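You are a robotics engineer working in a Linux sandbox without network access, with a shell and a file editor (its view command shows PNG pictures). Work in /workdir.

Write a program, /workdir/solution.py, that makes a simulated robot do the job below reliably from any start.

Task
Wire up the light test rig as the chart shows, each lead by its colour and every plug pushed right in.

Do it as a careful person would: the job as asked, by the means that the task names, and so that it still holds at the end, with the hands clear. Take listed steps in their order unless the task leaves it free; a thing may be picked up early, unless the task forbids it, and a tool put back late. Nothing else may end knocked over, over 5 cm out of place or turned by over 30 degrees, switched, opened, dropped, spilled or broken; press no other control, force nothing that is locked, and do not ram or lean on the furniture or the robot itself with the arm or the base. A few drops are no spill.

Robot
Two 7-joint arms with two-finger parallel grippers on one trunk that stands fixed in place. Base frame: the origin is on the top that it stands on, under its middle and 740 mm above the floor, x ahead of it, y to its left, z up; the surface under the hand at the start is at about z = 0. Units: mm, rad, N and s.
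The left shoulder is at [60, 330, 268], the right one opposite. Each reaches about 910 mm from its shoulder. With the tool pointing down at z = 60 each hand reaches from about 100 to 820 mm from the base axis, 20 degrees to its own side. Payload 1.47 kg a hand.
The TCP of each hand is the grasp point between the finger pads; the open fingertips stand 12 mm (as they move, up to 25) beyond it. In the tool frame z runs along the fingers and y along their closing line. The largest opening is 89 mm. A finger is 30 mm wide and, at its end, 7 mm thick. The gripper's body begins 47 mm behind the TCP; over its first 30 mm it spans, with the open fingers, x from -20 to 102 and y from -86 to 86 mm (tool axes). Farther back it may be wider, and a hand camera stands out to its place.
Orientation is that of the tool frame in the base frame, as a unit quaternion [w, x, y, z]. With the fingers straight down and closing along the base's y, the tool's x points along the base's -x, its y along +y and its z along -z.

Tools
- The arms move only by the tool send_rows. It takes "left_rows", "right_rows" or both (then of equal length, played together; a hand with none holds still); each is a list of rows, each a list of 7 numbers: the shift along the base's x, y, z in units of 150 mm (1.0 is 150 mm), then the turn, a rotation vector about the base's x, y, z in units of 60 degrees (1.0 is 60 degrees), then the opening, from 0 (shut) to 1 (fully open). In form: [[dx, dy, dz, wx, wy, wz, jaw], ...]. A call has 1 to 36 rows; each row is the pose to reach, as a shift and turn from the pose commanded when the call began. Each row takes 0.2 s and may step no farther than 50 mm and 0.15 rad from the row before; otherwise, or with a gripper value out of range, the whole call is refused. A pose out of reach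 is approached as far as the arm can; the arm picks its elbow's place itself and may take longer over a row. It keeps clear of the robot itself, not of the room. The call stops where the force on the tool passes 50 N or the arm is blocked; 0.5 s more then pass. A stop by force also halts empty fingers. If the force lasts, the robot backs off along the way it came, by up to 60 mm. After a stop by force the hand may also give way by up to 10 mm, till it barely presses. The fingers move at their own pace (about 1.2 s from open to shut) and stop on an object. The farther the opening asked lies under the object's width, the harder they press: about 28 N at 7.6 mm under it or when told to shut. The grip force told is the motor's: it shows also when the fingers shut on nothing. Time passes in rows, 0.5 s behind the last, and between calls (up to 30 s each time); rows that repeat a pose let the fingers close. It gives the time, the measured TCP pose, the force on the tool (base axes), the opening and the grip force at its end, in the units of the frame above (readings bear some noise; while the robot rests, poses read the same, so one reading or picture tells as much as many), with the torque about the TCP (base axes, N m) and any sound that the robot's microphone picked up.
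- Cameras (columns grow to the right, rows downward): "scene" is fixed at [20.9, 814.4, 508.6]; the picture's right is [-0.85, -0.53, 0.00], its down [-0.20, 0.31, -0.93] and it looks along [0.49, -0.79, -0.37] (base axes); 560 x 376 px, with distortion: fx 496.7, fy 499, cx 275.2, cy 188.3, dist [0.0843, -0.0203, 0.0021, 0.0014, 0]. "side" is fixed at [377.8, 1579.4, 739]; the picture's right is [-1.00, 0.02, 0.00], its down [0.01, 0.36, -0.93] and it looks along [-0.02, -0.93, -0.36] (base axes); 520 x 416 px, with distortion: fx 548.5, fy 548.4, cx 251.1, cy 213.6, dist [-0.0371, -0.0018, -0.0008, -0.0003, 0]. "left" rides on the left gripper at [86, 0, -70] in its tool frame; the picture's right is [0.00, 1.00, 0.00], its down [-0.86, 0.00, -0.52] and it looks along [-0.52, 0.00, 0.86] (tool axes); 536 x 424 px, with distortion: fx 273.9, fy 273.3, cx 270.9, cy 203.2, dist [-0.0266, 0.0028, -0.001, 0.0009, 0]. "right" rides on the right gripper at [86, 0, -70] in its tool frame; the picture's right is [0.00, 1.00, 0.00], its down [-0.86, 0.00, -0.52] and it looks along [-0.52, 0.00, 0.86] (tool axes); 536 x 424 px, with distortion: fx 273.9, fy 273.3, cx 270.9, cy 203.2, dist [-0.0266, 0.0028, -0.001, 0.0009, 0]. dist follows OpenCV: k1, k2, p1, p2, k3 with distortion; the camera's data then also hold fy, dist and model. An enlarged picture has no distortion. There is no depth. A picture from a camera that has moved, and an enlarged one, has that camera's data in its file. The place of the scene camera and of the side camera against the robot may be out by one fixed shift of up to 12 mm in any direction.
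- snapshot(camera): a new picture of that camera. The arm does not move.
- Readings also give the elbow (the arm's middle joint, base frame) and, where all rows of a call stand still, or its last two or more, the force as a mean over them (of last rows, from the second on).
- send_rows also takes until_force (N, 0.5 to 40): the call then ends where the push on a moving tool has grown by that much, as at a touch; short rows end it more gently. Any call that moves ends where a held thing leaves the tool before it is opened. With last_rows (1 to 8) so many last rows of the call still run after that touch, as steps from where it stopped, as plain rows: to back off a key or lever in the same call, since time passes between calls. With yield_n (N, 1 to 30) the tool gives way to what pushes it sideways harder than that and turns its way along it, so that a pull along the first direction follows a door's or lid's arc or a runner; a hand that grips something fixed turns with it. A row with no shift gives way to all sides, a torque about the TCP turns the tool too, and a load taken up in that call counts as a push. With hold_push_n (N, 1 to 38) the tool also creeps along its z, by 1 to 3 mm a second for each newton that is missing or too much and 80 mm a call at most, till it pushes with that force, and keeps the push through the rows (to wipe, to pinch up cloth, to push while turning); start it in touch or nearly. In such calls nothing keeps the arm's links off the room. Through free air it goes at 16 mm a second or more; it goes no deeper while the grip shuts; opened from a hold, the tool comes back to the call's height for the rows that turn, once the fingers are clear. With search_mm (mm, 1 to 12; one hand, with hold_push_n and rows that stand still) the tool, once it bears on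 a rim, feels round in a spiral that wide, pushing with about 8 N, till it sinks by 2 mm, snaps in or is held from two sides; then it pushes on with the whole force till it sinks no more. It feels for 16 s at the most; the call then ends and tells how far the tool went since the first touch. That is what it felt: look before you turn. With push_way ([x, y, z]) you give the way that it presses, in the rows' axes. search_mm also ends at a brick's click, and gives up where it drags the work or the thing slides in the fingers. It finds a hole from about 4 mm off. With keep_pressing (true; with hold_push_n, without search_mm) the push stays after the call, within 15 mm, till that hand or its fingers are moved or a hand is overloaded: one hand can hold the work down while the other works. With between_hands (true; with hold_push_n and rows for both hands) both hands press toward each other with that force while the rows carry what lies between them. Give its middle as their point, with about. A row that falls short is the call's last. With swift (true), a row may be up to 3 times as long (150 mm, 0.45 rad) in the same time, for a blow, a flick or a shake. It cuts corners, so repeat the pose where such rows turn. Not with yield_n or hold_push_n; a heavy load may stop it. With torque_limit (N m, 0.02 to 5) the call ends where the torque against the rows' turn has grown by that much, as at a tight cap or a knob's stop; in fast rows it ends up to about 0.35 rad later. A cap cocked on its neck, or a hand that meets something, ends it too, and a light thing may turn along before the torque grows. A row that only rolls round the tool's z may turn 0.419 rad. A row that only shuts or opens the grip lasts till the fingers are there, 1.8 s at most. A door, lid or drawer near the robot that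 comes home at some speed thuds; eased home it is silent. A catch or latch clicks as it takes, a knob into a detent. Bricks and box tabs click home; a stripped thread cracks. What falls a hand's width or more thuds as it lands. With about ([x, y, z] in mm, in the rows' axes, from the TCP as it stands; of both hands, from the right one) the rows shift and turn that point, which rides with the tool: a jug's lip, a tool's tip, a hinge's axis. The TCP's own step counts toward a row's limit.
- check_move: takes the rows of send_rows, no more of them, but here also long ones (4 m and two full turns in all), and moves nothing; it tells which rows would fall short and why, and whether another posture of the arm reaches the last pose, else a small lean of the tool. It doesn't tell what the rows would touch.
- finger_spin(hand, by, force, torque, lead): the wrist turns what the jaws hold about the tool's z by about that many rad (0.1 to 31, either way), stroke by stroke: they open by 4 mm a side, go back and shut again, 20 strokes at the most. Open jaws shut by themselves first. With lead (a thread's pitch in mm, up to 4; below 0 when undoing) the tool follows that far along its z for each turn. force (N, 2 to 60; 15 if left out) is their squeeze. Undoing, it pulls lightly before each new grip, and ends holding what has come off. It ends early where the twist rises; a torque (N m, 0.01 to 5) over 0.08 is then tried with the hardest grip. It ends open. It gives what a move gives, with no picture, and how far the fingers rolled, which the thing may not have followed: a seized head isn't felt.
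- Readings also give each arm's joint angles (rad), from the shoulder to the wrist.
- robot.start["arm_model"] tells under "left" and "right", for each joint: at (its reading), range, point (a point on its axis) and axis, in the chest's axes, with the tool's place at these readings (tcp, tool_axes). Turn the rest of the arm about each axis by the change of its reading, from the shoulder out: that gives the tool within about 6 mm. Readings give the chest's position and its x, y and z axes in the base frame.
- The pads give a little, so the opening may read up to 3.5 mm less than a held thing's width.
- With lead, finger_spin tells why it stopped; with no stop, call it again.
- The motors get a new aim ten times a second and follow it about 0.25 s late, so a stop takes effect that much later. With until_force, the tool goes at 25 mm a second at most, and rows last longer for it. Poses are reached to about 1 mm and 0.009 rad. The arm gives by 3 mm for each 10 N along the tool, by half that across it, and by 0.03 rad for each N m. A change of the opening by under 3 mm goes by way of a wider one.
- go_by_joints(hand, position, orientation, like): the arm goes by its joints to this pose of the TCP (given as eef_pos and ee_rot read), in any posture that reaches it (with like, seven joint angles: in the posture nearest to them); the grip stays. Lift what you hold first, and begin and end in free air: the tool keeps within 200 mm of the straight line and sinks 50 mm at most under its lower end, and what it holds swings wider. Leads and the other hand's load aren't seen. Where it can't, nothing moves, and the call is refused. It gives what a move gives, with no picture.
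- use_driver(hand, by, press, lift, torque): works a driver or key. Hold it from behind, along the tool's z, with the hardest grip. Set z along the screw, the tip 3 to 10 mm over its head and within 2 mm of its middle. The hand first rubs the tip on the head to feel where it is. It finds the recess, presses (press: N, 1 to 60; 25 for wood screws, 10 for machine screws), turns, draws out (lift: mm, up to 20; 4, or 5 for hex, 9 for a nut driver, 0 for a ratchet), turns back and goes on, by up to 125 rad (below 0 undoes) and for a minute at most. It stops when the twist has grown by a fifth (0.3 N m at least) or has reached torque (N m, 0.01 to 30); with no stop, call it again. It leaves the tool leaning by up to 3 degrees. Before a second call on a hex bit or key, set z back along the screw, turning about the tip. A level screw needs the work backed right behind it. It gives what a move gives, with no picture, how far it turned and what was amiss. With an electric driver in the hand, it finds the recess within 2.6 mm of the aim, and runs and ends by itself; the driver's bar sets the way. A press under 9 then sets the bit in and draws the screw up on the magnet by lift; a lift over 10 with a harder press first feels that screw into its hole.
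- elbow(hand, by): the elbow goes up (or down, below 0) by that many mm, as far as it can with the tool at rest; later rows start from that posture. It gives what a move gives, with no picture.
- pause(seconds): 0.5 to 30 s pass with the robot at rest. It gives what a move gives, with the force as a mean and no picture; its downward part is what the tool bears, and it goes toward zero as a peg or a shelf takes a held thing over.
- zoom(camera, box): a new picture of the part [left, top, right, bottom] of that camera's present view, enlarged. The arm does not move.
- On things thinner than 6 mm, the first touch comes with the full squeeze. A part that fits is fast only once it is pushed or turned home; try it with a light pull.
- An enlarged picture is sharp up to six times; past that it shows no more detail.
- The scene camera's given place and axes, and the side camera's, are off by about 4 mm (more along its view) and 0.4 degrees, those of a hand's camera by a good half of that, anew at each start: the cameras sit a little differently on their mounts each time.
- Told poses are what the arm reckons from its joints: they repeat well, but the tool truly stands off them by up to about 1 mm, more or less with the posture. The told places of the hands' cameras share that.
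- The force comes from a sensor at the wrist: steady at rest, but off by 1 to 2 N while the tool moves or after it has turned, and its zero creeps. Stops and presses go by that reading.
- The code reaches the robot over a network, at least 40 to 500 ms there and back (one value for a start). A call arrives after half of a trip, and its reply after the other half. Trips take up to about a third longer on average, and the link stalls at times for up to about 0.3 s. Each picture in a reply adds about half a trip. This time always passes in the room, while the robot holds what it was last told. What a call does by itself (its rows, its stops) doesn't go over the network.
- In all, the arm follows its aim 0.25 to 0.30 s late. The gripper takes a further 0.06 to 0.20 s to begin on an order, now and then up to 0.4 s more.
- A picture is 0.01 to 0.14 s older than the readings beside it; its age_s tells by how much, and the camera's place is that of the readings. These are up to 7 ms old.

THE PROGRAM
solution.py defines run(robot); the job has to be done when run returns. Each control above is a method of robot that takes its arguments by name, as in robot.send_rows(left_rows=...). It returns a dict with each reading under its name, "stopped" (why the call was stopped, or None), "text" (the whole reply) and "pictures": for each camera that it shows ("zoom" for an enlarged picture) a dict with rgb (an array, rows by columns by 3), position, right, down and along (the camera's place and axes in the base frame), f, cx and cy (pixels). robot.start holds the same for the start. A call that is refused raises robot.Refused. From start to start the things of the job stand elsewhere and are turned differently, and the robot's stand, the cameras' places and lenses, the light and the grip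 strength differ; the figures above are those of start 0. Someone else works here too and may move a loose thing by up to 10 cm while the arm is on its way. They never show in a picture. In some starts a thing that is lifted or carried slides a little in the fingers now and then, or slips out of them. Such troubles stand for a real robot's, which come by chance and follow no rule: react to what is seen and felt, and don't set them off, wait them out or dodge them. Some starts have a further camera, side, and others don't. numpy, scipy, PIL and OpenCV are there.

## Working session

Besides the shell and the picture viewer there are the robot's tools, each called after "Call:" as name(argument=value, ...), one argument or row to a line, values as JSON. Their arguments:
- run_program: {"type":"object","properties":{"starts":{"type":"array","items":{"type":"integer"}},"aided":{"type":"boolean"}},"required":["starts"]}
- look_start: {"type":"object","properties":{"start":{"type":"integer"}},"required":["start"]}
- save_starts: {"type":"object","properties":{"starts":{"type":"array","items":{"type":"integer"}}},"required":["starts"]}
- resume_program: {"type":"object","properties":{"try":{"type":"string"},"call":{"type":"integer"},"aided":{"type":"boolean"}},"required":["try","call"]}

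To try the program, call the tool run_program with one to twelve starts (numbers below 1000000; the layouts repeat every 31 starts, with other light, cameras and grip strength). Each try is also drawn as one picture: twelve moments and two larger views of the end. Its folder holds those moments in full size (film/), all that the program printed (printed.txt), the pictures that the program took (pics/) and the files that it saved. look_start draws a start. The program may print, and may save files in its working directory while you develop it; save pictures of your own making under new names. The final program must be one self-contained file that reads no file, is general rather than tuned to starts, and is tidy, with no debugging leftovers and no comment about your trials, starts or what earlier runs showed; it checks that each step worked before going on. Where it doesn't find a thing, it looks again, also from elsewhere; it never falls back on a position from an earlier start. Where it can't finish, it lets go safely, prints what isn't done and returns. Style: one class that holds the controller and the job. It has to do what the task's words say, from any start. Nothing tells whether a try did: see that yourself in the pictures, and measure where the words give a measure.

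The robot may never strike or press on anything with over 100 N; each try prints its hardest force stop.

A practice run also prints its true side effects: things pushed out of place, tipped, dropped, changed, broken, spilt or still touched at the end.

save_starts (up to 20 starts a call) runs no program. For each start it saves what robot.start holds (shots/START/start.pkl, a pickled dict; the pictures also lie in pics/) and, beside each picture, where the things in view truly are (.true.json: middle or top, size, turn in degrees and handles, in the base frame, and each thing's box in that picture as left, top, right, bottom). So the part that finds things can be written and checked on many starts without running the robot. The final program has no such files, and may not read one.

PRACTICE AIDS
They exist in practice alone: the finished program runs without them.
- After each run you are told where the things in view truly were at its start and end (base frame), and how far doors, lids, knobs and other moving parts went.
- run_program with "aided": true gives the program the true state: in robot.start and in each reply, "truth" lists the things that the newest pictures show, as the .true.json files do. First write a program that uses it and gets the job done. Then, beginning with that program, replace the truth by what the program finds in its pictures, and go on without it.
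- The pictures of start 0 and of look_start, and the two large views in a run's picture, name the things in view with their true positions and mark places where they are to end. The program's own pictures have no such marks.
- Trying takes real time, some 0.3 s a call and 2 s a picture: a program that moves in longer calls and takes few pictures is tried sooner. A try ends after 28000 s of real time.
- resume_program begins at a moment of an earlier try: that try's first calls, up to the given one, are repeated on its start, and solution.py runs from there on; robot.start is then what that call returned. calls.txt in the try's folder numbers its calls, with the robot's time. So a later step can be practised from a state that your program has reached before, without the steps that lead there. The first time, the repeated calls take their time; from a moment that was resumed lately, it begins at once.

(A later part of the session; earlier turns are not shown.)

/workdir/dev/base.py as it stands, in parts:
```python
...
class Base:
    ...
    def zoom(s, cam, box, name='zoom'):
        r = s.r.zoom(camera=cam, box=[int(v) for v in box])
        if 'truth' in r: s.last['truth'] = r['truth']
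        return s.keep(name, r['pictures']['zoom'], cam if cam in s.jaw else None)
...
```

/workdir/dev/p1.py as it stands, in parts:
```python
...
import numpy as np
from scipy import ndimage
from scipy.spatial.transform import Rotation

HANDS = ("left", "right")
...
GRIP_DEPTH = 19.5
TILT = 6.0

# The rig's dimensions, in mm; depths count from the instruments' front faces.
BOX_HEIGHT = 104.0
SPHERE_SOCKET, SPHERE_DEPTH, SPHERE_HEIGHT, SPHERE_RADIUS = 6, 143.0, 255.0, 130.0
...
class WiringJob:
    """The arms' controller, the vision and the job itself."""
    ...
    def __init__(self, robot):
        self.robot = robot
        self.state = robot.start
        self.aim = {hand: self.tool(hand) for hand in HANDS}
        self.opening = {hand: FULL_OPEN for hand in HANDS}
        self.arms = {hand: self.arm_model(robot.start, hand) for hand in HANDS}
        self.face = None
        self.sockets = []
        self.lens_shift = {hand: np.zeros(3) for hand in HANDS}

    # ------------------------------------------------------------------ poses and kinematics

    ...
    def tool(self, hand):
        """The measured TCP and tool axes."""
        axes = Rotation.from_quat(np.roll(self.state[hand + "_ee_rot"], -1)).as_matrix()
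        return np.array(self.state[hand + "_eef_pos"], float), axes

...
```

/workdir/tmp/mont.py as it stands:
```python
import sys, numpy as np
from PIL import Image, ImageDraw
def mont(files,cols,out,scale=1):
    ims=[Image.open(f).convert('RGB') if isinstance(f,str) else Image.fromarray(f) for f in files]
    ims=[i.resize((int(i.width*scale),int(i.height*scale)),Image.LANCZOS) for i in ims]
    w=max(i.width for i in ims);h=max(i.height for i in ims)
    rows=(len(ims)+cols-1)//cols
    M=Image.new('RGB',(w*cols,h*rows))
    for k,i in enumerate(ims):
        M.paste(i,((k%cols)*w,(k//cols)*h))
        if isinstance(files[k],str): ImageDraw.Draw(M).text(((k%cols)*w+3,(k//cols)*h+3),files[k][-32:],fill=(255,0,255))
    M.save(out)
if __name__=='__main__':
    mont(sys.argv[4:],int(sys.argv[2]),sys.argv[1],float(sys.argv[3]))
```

View /workdir/tmp/a.png

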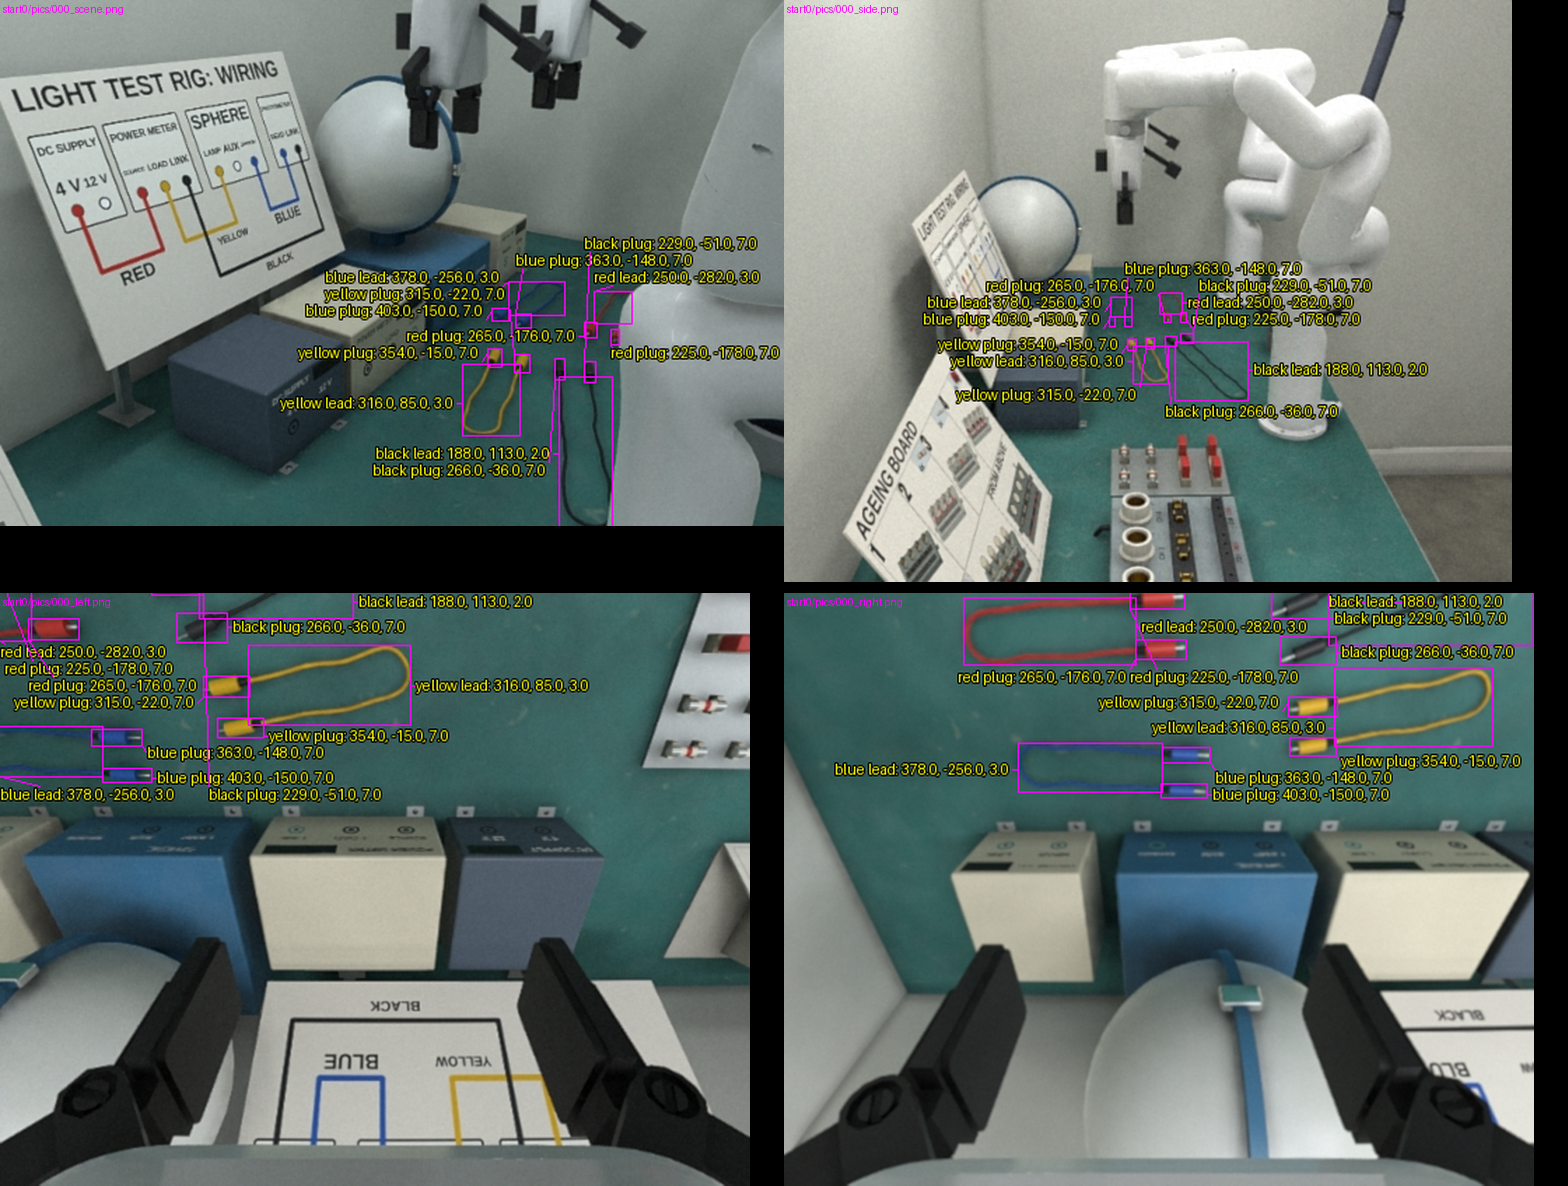

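View /workdir/tmp/b.png

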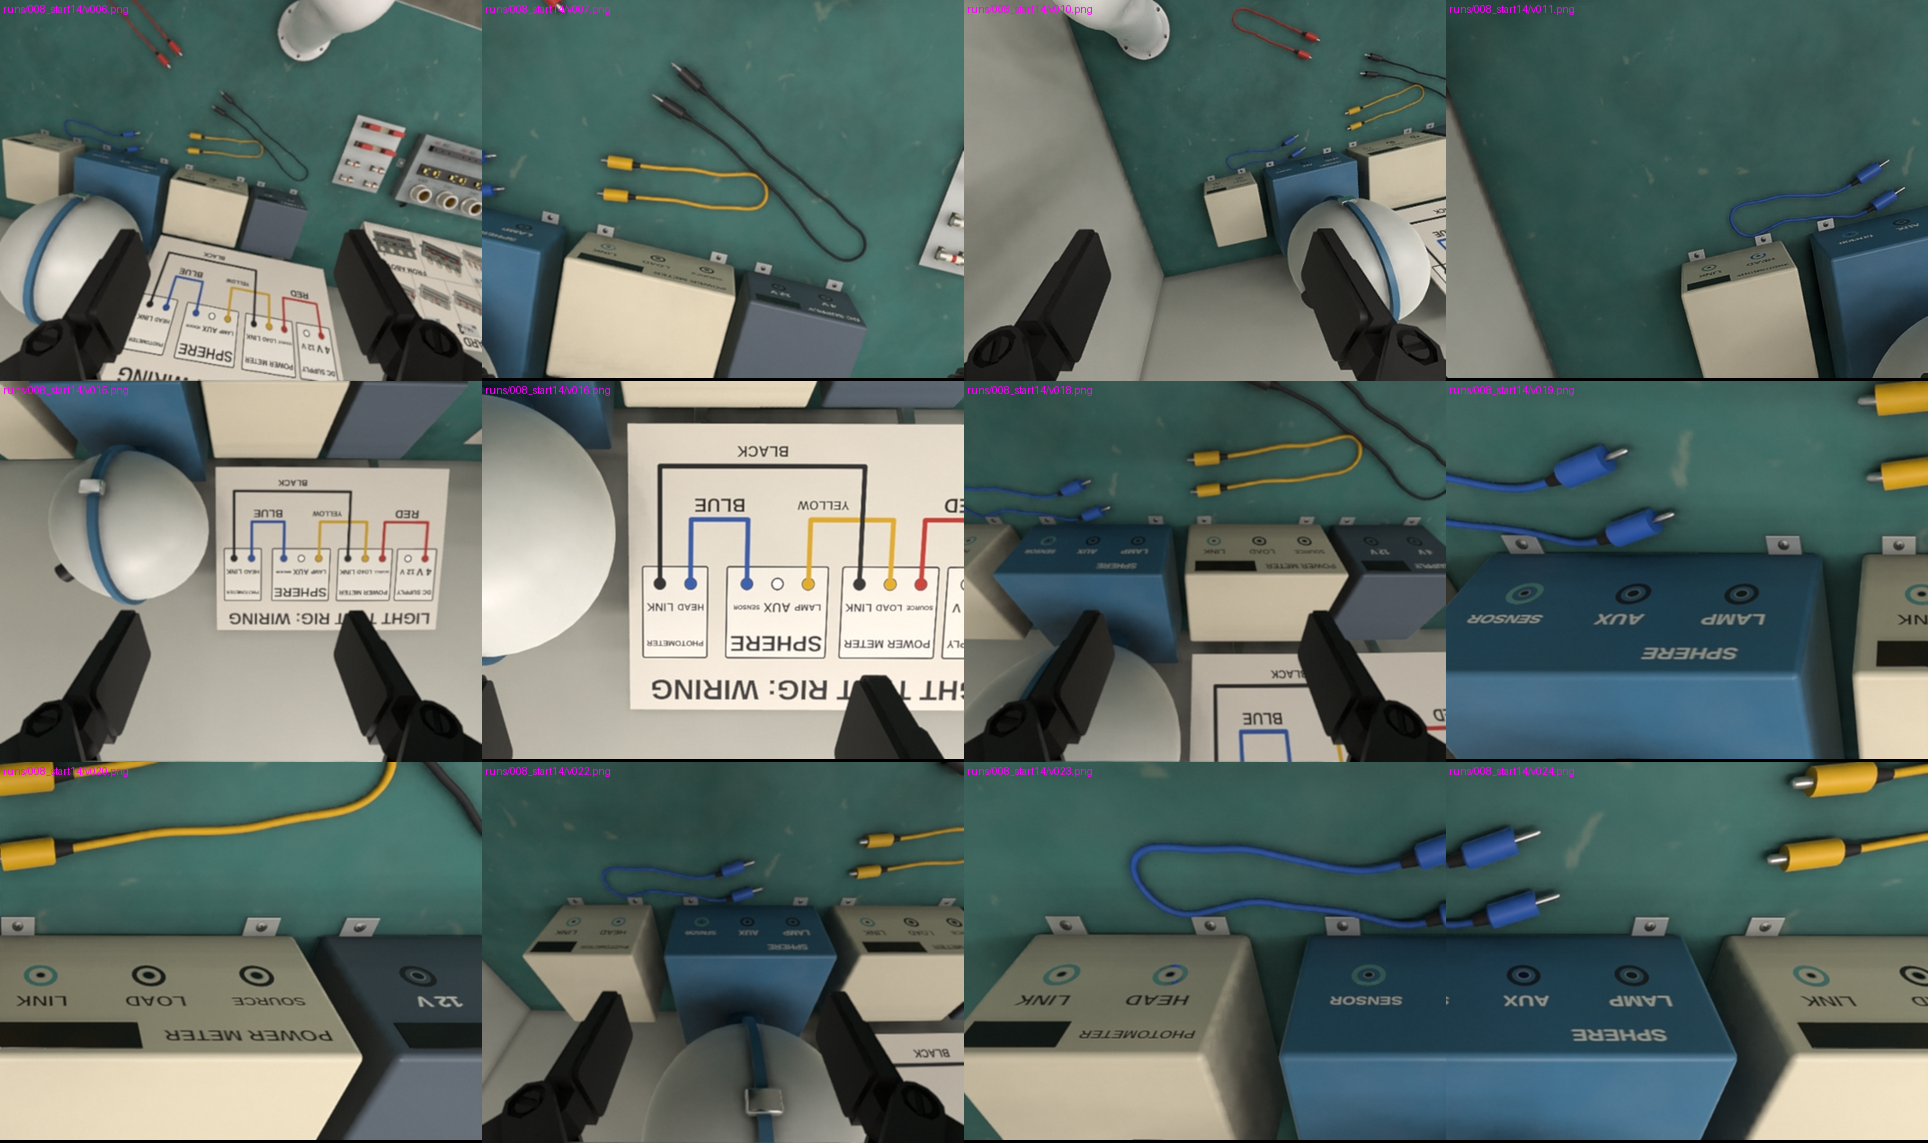

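```bash
cd /workdir && ls runs/006_start0 runs/006_start0/pics runs/007_start0 runs/002_start0 runs/005_start0 runs/004_start0 runs/003_start0| grep -v json; python3 tmp/mont.py tmp/a.png 4 0.9 $(ls runs/006_start0/pics/*.png | grep -v 000_) $(ls runs/007_start0/pics/*.png | grep -v 000_); cat shots/14/pics/000_left.true.json | head -60
```

```text
runs/002_start0:
000_chart.pkl
001_face.pkl
002_zoom.pkl
003_zoom.pkl
004_zoom.pkl
005_top.pkl
006_zoom.pkl
007_zoom.pkl
008_zoom.pkl
009_face.pkl
010_zoom.pkl
011_zoom.pkl
012_zoom.pkl
013_top.pkl
014_zoom.pkl
015_zoom.pkl
016_zoom.pkl
017_snap.pkl
018_snap.pkl
calls.txt
film
film.png
pics
printed.txt
solution.py

runs/003_start0:
000_side14.pkl
calls.txt
film
film.png
pics
printed.txt
solution.py

runs/004_start0:
000_side14.pkl
001_side14.pkl
002_snap.pkl
003_sidetip.pkl
004_front14.pkl
005_front14.pkl
006_fronttip.pkl
007_front30.pkl
008_front30.pkl
009_front62.pkl
010_front62.pkl
011_mast.pkl
012_zoom.pkl
013_zoom.pkl
calls.txt
film
film.png
pics
printed.txt
solution.py

runs/005_start0:
000_pre.pkl
001_down.pkl
002_shut.pkl
003_up.pkl
004_zoom.pkl
005_zoom.pkl
006_zoom.pkl
007_zoom.pkl
008_zoom.pkl
009_snap.pkl
010_snap.pkl
011_snap.pkl
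012_zoom.pkl
013_zoom.pkl
014_zoom.pkl
015_snap.pkl
016_snap.pkl
calls.txt
film
film.png
pics
printed.txt
solution.py

runs/006_start0:
000_pre.pkl
001_down.pkl
002_shut.pkl
003_up.pkl
004_zoom.pkl
005_zoom.pkl
006_zoom.pkl
007_zoom.pkl
008_zoom.pkl
009_snap.pkl
010_snap.pkl
011_snap.pkl
012_zoom.pkl
013_zoom.pkl
014_zoom.pkl
015_snap.pkl
016_snap.pkl
calls.txt
film
film.png
pics
printed.txt
solution.py

runs/006_start0/pics:
000_left.png
000_right.png
000_scene.png
000_side.png
005_left.png
008_left.png
011_left.png
013_left.png
014_zoom.png
015_zoom.png
017_zoom.png
020_zoom.png
022_zoom.png
025_scene.png
027_scene.png
030_left.png
031_zoom.png
042_zoom.png
044_zoom.png
047_left.png
048_scene.png

runs/007_start0:
000_snap.pkl
001_zoom.pkl
002_zoom.pkl
003_zoom.pkl
004_zoom.pkl
005_zoom.pkl
006_zoom.pkl
007_zoom.pkl
008_zoom.pkl
009_zoom.pkl
calls.txt
film
film.png
pics
printed.txt
solution.py
{"time_s": 0.0, "things": [{"name": "red lead", "centre": [126.0, -55.0, 3.0], "corners": [[75.0, -108.0, 2.0], [100.0, -122.0, 2.0], [189.0, 3.0, 7.0], [156.0, 26.0, 7.0]], "top_z": 7.0}, {"name": "red plug", "centre": [168.0, 44.0, 7.0], "size": [14.0, 14.0, 48.0], "yaw": -35.0, "tilt": 90, "foot_top_z": [0.0, 14.0]}, {"name": "red plug", "centre": [201.0, 21.0, 7.0], "size": [14.0, 14.0, 48.0], "yaw": -34.0, "tilt": 90, "foot_top_z": [0.0, 14.0]}, {"name": "yellow lead", "centre": [367.0, 236.0, 3.0], "corners": [[340.0, 300.0, 2.0], [358.0, 153.0, 7.0], [397.0, 155.0, 7.0], [370.0, 308.0, 2.0]], "top_z": 7.0, "box": [179, 85, 290, 131]}, {"name": "yellow plug", "centre": [360.0, 131.0, 7.0], "size": [14.0, 14.0, 48.0], "yaw": 6.0, "tilt": 90, "foot_top_z": [0.0, 14.0], "box": [147, 99, 180, 111]}, {"name": "yellow plug", "centre": [400.0, 133.0, 7.0], "size": [14.0, 14.0, 48.0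], "yaw": -179.0, "tilt": 90, "foot_top_z": [0.0, 14.0], "box": [154, 127, 186, 138]}, {"name": "blue lead", "centre": [422.0, -135.0, 3.0], "corners": [[404.0, -206.0, 2.0], [435.0, -203.0, 2.0], [442.0, -46.0, 7.0], [405.0, -60.0, 7.0]], "top_z": 7.0, "box": [-17, 130, 63, 163]}, {"name": "blue plug", "centre": [397.0, -37.0, 7.0], "size": [14.0, 14.0, 52.0], "yaw": -159.0, "tilt": 90, "foot_top_z": [0.0, 14.0], "box": [44, 123, 72, 138]}, {"name": "blue plug", "centre": [434.0, -23.0, 7.0], "size": [14.0, 14.0, 52.0], "yaw": 21.0, "tilt": 90, "foot_top_z": [0.0, 14.0], "box": [62, 147, 89, 161]}, {"name": "black lead", "centre": [340.0, 331.0, 3.0], "corners": [[258.0, 210.0, 7.0], [291.0, 199.0, 7.0], [413.0, 434.0, 2.0], [387.0, 449.0, 2.0]], "top_z": 7.0, "box": [206, 20, 382, 142]}, {"name": "black plug", "centre": [247.0, 188.0, 7.0], "size": [14.0, 14.0, 52.0], "yaw": -27.0, "tilt": 90, "foot_top_z": [0.0, 14.0], "box": [171, -3, 213, 23]}, {"name": "black plug", "centre": [283.0, 176.0, 7.0], "size": [14.0, 14.0, 52.0], "yaw": 162.0, "tilt": 90, "foot_top_z": [0.0, 14.0], "box": [166, 33, 207, 53]}, {"name": "cartridge fuse", "centre": [373.0, 554.0, 19.0], "size": [38.0, 10.0, 10.0], "yaw": -90.0, "tilt": 7, "foot_top_z": [13.0, 25.0], "box": [445, 113, 475, 121]}, {"name": "cartridge fuse", "centre": [328.0, 554.0, 19.0], "size": [38.0, 10.0, 10.0], "yaw": -90.0, "tilt": 7, "foot_top_z": [13.0, 25.0], "box": [455, 79, 488, 88]}, {"name": "red link plug", "centre": [275.0, 558.0, 26.0], "size": [30.0, 13.0, 38.0], "yaw": -90.0, "tilt": 0, "foot_top_z": [7.0, 45.0], "box": [478, 31, 518, 45]}, {"name": "red link plug", "centre": [225.0, 558.0, 26.0], "size": [30.0, 13.0, 38.0], "yaw": -90.0, "tilt": 0, "foot_top_z": [7.0, 45.0], "box": [494, -23, 539, -4]}]}
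```

View /workdir/tmp/a.png

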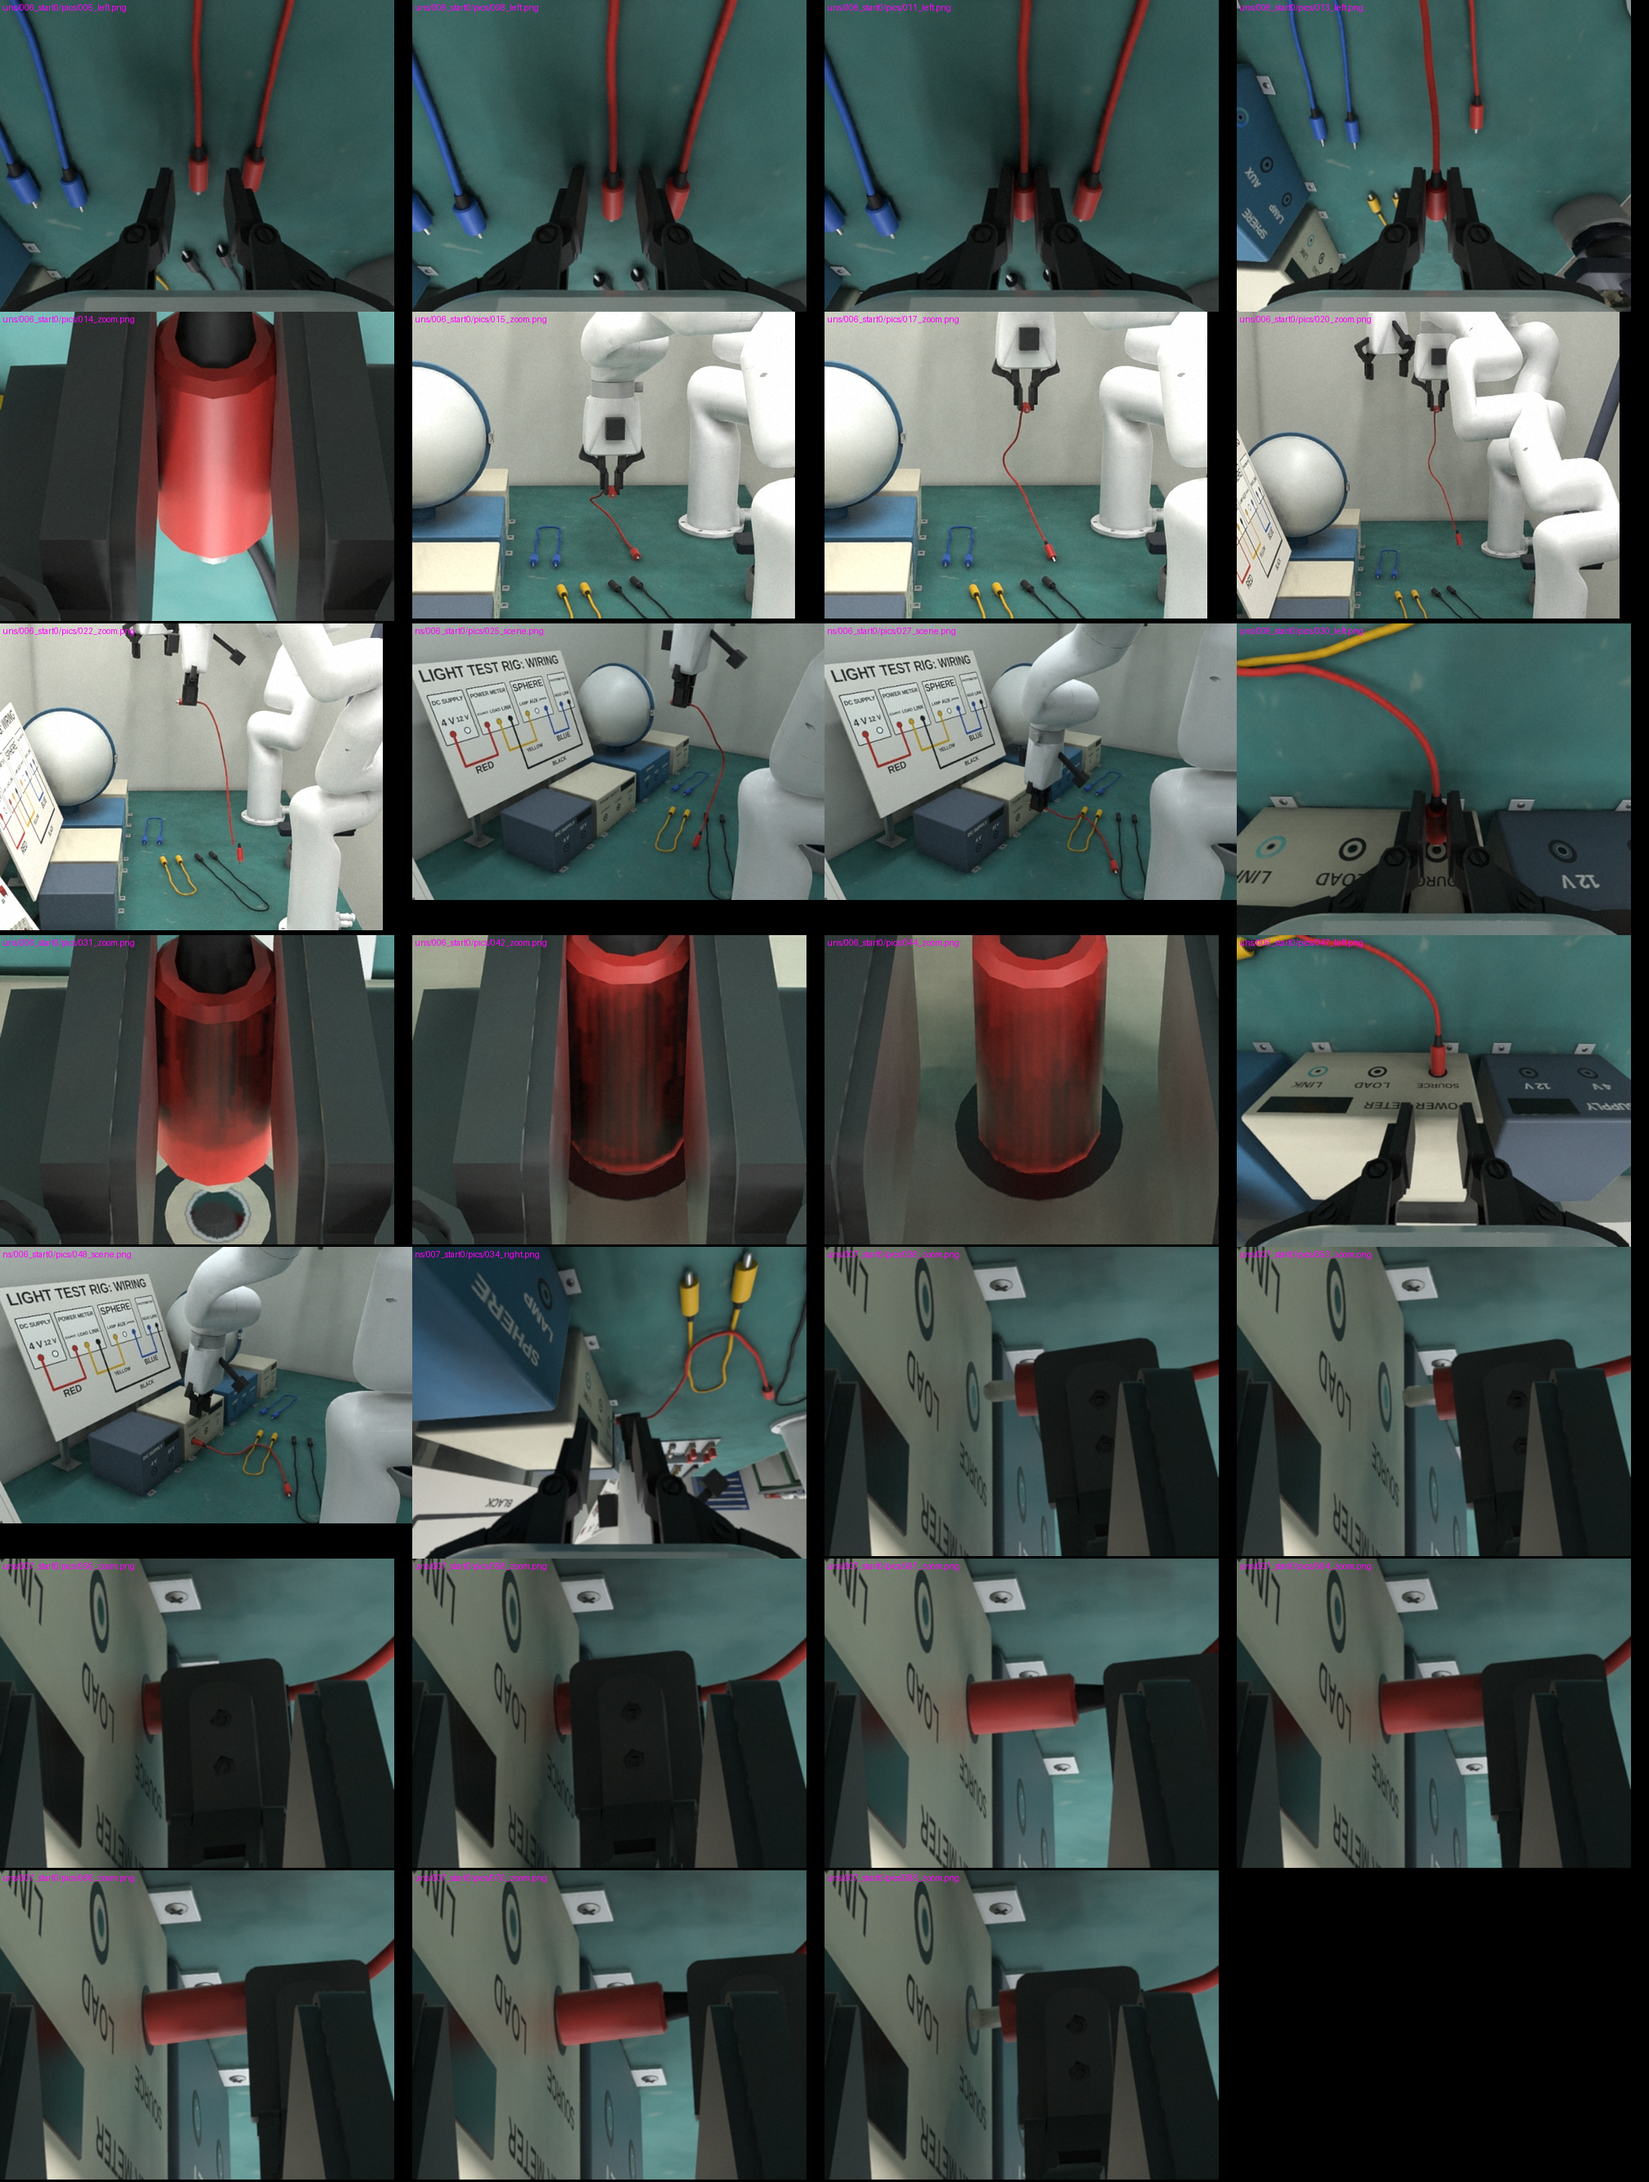

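```bash
cd /workdir && cat > dev/p2.py <<'EOF'
    # ------------------------------------------------------------------ pictures

    @staticmethod
    def project(view, points):
        x, y, z = np.moveaxis((points - view.position) @ view.axes, -1, 0)
        x, y = x / np.maximum(z, 1), y / np.maximum(z, 1)
        k1, k2, p1, p2, k3 = view.dist
        r2 = x * x + y * y
        gain = 1 + r2 * (k1 + r2 * (k2 + r2 * k3)) + 2 * p1 * y + 2 * p2 * x
        return np.stack([x * gain + p2 * r2, y * gain + p1 * r2], axis=-1) * view.focal + view.centre

    @staticmethod
    def sample(image, pixels):
        """The image's values at a grid of pixels; NaN outside it."""
        return cv2.remap(image, pixels.astype(np.float32), None, cv2.INTER_LINEAR, borderValue=(np.nan,) * 3)

    def view_of(self, hand, picture):
        """A hand camera's picture as log intensities, with the camera's corrected place."""
        dist = picture.get("dist")
        return Item(image=np.log(picture["rgb"].astype(np.float32) + 4),
                    position=picture["position"] + self.tool(hand)[1] @ self.lens_shift[hand],
                    axes=np.array([picture[name] for name in ("right", "down", "along")]).T,
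                    focal=np.array([picture["f"], picture.get("fy") or picture["f"]]),
                    centre=np.array([picture["cx"], picture["cy"]]), dist=np.zeros(5) if dist is None else dist)

    def look(self, hand, points, margin=0.0):
        """An enlarged picture of the points and what lies within margin of them."""
        camera, (tcp, axes) = self.cameras[hand], self.tool(hand)
        spokes = margin * np.vstack([camera.axes.T[:2], -camera.axes.T[:2]])
        pixels = self.project(camera, (((np.atleast_2d(points) - tcp) @ axes)[:, None] + spokes).reshape(-1, 3))
        size = np.array(camera.image.shape[1::-1])
        low, high = np.clip(pixels.min(axis=0), 0, size), np.clip(pixels.max(axis=0), 0, size)
        half = size * np.clip(np.max((high - low) / size), 1 / 6, 1) / 2
        middle = np.clip((low + high) / 2, half, size - half)
        reply = self.robot.zoom(camera=hand, box=np.rint(np.r_[middle - half, middle + half]).astype(int).tolist())
        return self.view_of(hand, reply["pictures"]["zoom"])

    def fit(self, view, image, model, guess, spread, knee):
        """Vary a model's parameters until the lines that it draws lie on edges in the image. Gives them and
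        the share of the lines that was found; an edge whose slope is knee counts half."""
        def trace(params):
            lines = [self.project(view, line) for line in model(params)]
            run = np.vstack([np.diff(line, axis=0) for line in lines])
            return (np.vstack([(line[1:] + line[:-1]) / 2 for line in lines]),
                    run[:, ::-1] * [1, -1] / (np.linalg.norm(run, axis=1, keepdims=True) + 1e-9))

        guess, spread = np.asarray(guess, float), np.asarray(spread, float)
        trials, best = np.random.default_rng(0).normal(size=(1500, len(guess))), guess
        for scale in 0.5 ** np.arange(6):
            pixels, normals = trace(best)
            slopes = 10 * np.array([((trace(best + step / 10)[0] - pixels) * normals).sum(axis=1)
                                    for step in np.diag(spread * scale)])
            sway = np.linalg.norm(slopes, axis=0).max()
            reach = int(3 * sway) + 6
            profiles = self.sample(image, pixels[:, None] + np.arange(-reach, reach + 1)[:, None] * normals[:, None])
            edges = np.linalg.norm(ndimage.gaussian_filter1d(np.atleast_3d(profiles), 1.2, axis=1, order=1), axis=2)
            edges = np.nan_to_num(edges / (edges + knee))
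            places = np.stack(np.broadcast_arrays(trials @ slopes + reach, np.arange(len(pixels))), axis=-1)
            scores = np.nan_to_num(self.sample(ndimage.gaussian_filter1d(edges, 0.8 + sway / 8), places)).mean(axis=1)
            tried = best + trials * spread * scale
            scores *= np.exp(-0.01 * (((tried - guess) / spread) ** 2).sum(axis=1))
            best = tried[np.argmax(scores)]
        return best, edges[:, reach].mean()

    @staticmethod
    def circles(image, radii):
        """How well edges follow circles of these radii (pixels) about each pixel, up to 1."""
        smooth = ndimage.gaussian_filter(image, (1.0, 1.0, 0))
        edges = np.nan_to_num(((np.gradient(smooth, axis=1) + 1j * np.gradient(smooth, axis=0)) ** 2).sum(axis=2))
        span = np.arange(-int(max(radii)) - 3, int(max(radii)) + 4)
        offset = span + 1j * span[:, None]
        weight = sum(np.exp(-(abs(offset) - radius) ** 2 / 2) for radius in radii)
        kernel = weight / weight.sum() * np.exp(-2j * np.angle(offset))
        return signal.fftconvolve(edges / (abs(edges) + 0.03 ** 2), kernel, mode="same").real

    @staticmethod
    def peaks(score, size, least):
        """The row and column of each local maximum over least, the best first."""
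        found = np.argwhere((score == ndimage.maximum_filter(score, size)) & (score > least))
        return [tuple(place) for place in found[np.argsort(-score[tuple(found.T)])]]

    @staticmethod
    def arc(centre, first, second, radius, begin=0.0, end=360.0):
        angles = np.radians(np.linspace(begin, end, int(abs(end - begin) / 10) + 1))[:, None]
        return centre + radius * (np.cos(angles) * first + np.sin(angles) * second)

    def calibrate(self, hand):
        """Find how far the camera sits from its told place, from where it shows the open fingertips."""
        camera, (tcp, axes) = self.view_of(hand, self.state["pictures"][hand]), self.tool(hand)
        camera.position, camera.axes = (camera.position - tcp) @ axes, axes.T @ camera.axes
        lines = [np.linspace(begin, end, 9) * [1, side, 1] for side in (1, -1) for begin, end in FINGERTIP_EDGES]
        shift, found = self.fit(camera, np.exp(camera.image / 2), lambda shift: [line - shift for line in lines],
                                np.zeros(3), [2.0, 2.0, 2.0], 1.5)
        self.lens_shift[hand] = shift
        camera.position = camera.position + shift
        self.cameras[hand] = camera
        return found

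EOF
cat > dev/load.py <<'EOF'
import sys, json, pickle, numpy as np, cv2
sys.path[:0]=['/workdir/tmp']
from mont import mont
import os
src=''.join(open(f'/workdir/dev/{p}.py').read() for p in ('p1','p2','p3','p4') if os.path.exists(f'/workdir/dev/{p}.py'))
open('/workdir/tmp/_all.py','w').write(src)
exec(compile(src,'/workdir/tmp/_all.py','exec'))
def start(s): return pickle.load(open(f'/workdir/shots/{s}/start.pkl','rb'))
def job(s): return WiringJob(Item(start=start(s)))
def metas(run):
    out={}
    for l in open(f'/workdir/runs/{run}/meta.jsonl'):
        m=json.loads(l)
        for k in ('position','right','down','along'): m[k]=np.array(m[k])
        m['file']=f"/workdir/runs/{run}/v{m['n']:03d}.png"
        out[m['n']]=m
    return out
def view(j,m):
    m=dict(m); m['rgb']=cv2.imread(m['file'])[...,::-1].copy(); j.state=m['state']
    if 'lens' in m: j.lens_shift[m['cam']]=np.array(m['lens'])
    return j.view_of(m['cam'],m)
def rgb(im): return np.clip(np.exp(np.nan_to_num(im))-4,0,255).astype(np.uint8)
def draw(v,lines,scale=1,col=(255,0,255),im=None,gamma=1):
    if im is None:
        im=cv2.resize(rgb(v.image),None,fx=scale,fy=scale,interpolation=cv2.INTER_CUBIC)
        im=(255*(im/255)**gamma).astype(np.uint8)
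    for l in lines:
        for p in (WiringJob.project(v,l)+.5)*scale-.5: cv2.circle(im,tuple(int(x) for x in np.rint(p*16)),16,col,-1,cv2.LINE_AA,4)
    return im
np.set_printoptions(precision=2,suppress=True,linewidth=170)
EOF
python3 - <<'EOF'
import re
s=open('/workdir/dev/p1.py').read()
s=s.replace("from scipy import ndimage\n","from scipy import ndimage, signal\n")
s=s.replace("TILT = 6.0\n","""TILT = 6.0
FINGERTIP_EDGES = (((11.5, 44.4, 12.0), (-11.5, 44.4, 12.0)), ((14.5, 45.2, 10.6), (14.5, 49.6, 10.6)),
                   ((-15.5, 44.4, 7.0), (-15.5, 44.4, -20.0)))
""")
s=s.replace("        self.lens_shift = {hand: np.zeros(3) for hand in HANDS}\n","        self.lens_shift = {hand: np.zeros(3) for hand in HANDS}\n        self.cameras = {}\n")
s=s.rstrip('\n')+'\n\n'
open('/workdir/dev/p1.py','w').write(s)
EOF
cat > tmp/t1.py <<'EOF'
exec(open('/workdir/dev/load.py').read())
import time
ims=[];S=[]
for s in range(16):
    j=job(s)
    for h in HANDS:
        t=time.time(); f=j.calibrate(h); S.append(j.lens_shift[h]); print(s,h,j.lens_shift[h],round(f,2),round(time.time()-t,2))
        lines = [np.linspace(begin, end, 9) * [1, side, 1] for side in (1, -1) for begin, end in FINGERTIP_EDGES]
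        if s<3: ims.append(draw(j.cameras[h],lines,4,gamma=.6)[230*4:380*4,100*4:440*4])
print(np.mean(S,0),np.std(S,0))
mont(ims[:3],1,'tmp/a.png')
EOF
python3 tmp/t1.py
```

```text
0 left [-3.15  0.26 -2.32] 0.53 0.02
0 right [-1.04 -0.72 -0.49] 0.59 0.01
1 left [ 1.17 -2.16 -5.71] 0.47 0.01
1 right [-2.1  -1.16  1.54] 0.65 0.01
2 left [-1.85  0.11  1.38] 0.57 0.01
2 right [-0.47 -1.45  2.36] 0.55 0.01
3 left [-0.8  -4.46 -2.69] 0.39 0.01
3 right [-2.38 -1.55  0.43] 0.62 0.01
4 left [-0.15 -0.4   0.7 ] 0.48 0.01
4 right [-1.33  0.3   0.17] 0.58 0.01
5 left [-4.61  1.73  3.9 ] 0.6 0.01
5 right [-2.07 -0.56 -2.91] 0.49 0.01
6 left [0.5  1.9  1.48] 0.55 0.01
6 right [-0.57  1.17  2.55] 0.6 0.01
7 left [-4.65  0.58  0.25] 0.5 0.01
7 right [-0.71 -1.54 -1.25] 0.63 0.01
8 left [-1.44  0.9   0.3 ] 0.48 0.01
8 right [ 1.76 -0.79  0.45] 0.55 0.01
9 left [ 2.33 -4.12 -1.46] 0.34 0.01
9 right [-2.05 -2.6   1.03] 0.61 0.01
10 left [-4.16  0.71  3.61] 0.59 0.01
10 right [ 0.82 -0.19  0.14] 0.63 0.01
11 left [-0.84  0.82  2.29] 0.49 0.01
11 right [0.55 1.64 0.24] 0.64 0.01
12 left [-0.43  0.44  0.47] 0.58 0.01
12 right [ 0.06 -1.02 -1.1 ] 0.62 0.01
13 left [-1.54  3.83  0.73] 0.53 0.01
13 right [-1.74 -0.37  3.56] 0.57 0.01
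14 left [0.27 0.6  2.83] 0.51 0.01
14 right [-2.7   0.69  4.99] 0.52 0.01
15 left [-0.24  0.21  2.62] 0.69 0.01
15 right [ 0.65 -0.2   0.89] 0.6 0.01
[-1.03 -0.23  0.66] [1.68 1.65 2.19]
```

View /workdir/tmp/a.png

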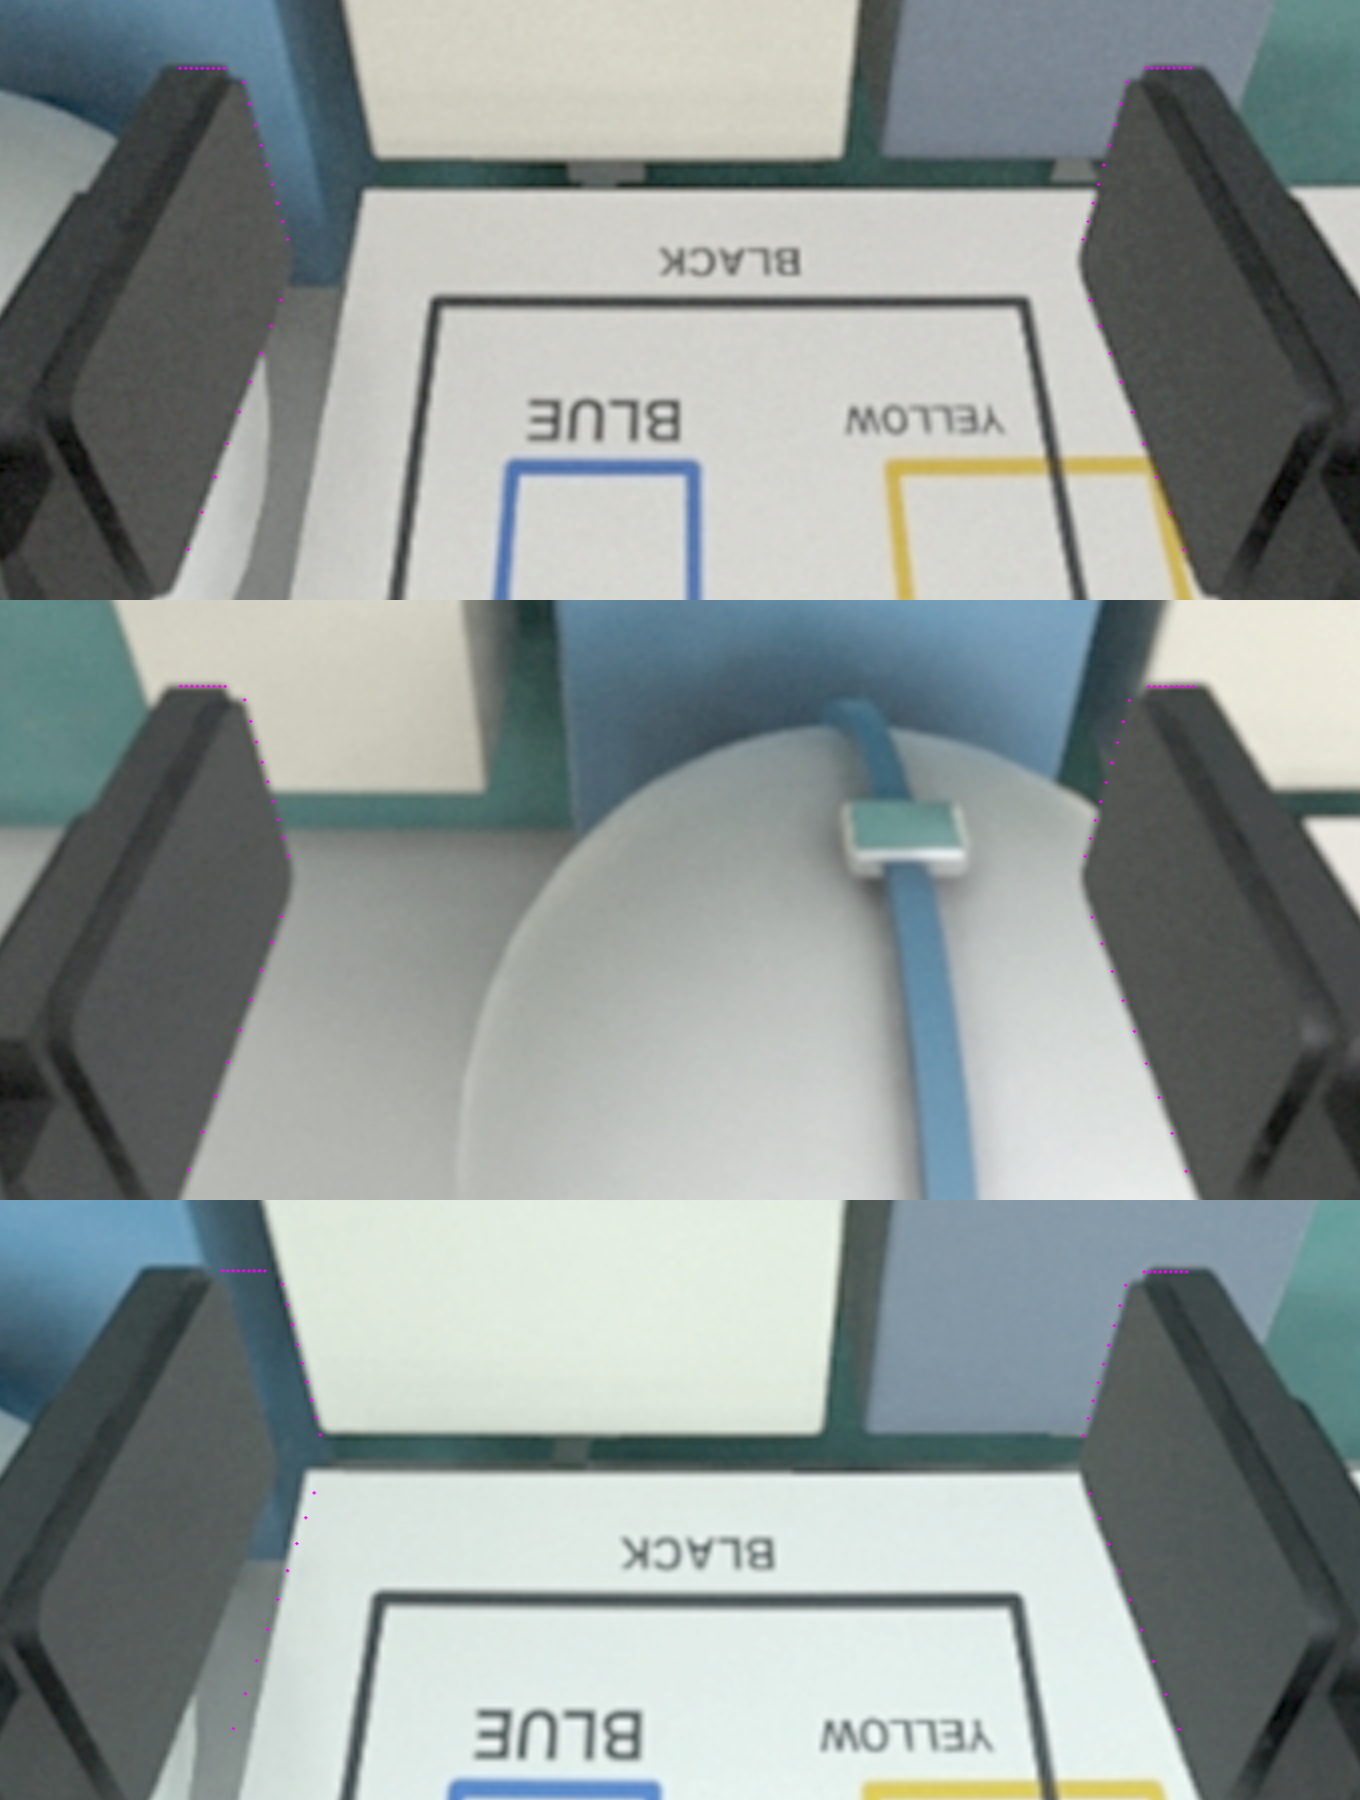

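Call:
save_starts(
  starts=[31,32,33,34,35,36,37,38,39,40,41,42,43,44,45,46,62,63,64,65],
)

```text
shots/31: start.pkl, pics/000_scene.true.json, pics/000_right.true.json, pics/000_left.true.json, pics/000_side.true.json
shots/32: start.pkl, pics/000_scene.true.json, pics/000_right.true.json, pics/000_left.true.json, pics/000_side.true.json
shots/33: start.pkl, pics/000_scene.true.json, pics/000_right.true.json, pics/000_left.true.json, pics/000_side.true.json
shots/34: start.pkl, pics/000_scene.true.json, pics/000_right.true.json, pics/000_left.true.json, pics/000_side.true.json
shots/35: start.pkl, pics/000_scene.true.json, pics/000_right.true.json, pics/000_left.true.json, pics/000_side.true.json
shots/36: start.pkl, pics/000_scene.true.json, pics/000_right.true.json, pics/000_left.true.json, pics/000_side.true.json
shots/37: start.pkl, pics/000_scene.true.json, pics/000_right.true.json, pics/000_left.true.json, pics/000_side.true.json
shots/38: start.pkl, pics/000_scene.true.json, pics/000_right.true.json, pics/000_left.true.json, pics/000_side.true.json
shots/39: start.pkl, pics/000_scene.true.json, pics/000_right.true.json, pics/000_left.true.json, pics/000_side.true.json
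shots/40: start.pkl, pics/000_scene.true.json, pics/000_right.true.json, pics/000_left.true.json, pics/000_side.true.json
shots/41: start.pkl, pics/000_scene.true.json, pics/000_right.true.json, pics/000_left.true.json, pics/000_side.true.json
shots/42: start.pkl, pics/000_scene.true.json, pics/000_right.true.json, pics/000_left.true.json, pics/000_side.true.json
shots/43: start.pkl, pics/000_scene.true.json, pics/000_right.true.json, pics/000_left.true.json, pics/000_side.true.json
shots/44: start.pkl, pics/000_scene.true.json, pics/000_right.true.json, pics/000_left.true.json, pics/000_side.true.json
shots/45: start.pkl, pics/000_scene.true.json, pics/000_right.true.json, pics/000_left.true.json, pics/000_side.true.json
shots/46: start.pkl, pics/000_scene.true.json, pics/000_right.true.json, pics/000_left.true.json, pics/000_side.true.json
shots/62: start.pkl, pics/000_scene.true.json, pics/000_right.true.json, pics/000_left.true.json, pics/000_side.true.json
shots/63: start.pkl, pics/000_scene.true.json, pics/000_right.true.json, pics/000_left.true.json, pics/000_side.true.json
shots/64: start.pkl, pics/000_scene.true.json, pics/000_right.true.json, pics/000_left.true.json, pics/000_side.true.json
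shots/65: start.pkl, pics/000_scene.true.json, pics/000_right.true.json, pics/000_left.true.json, pics/000_side.true.json
```

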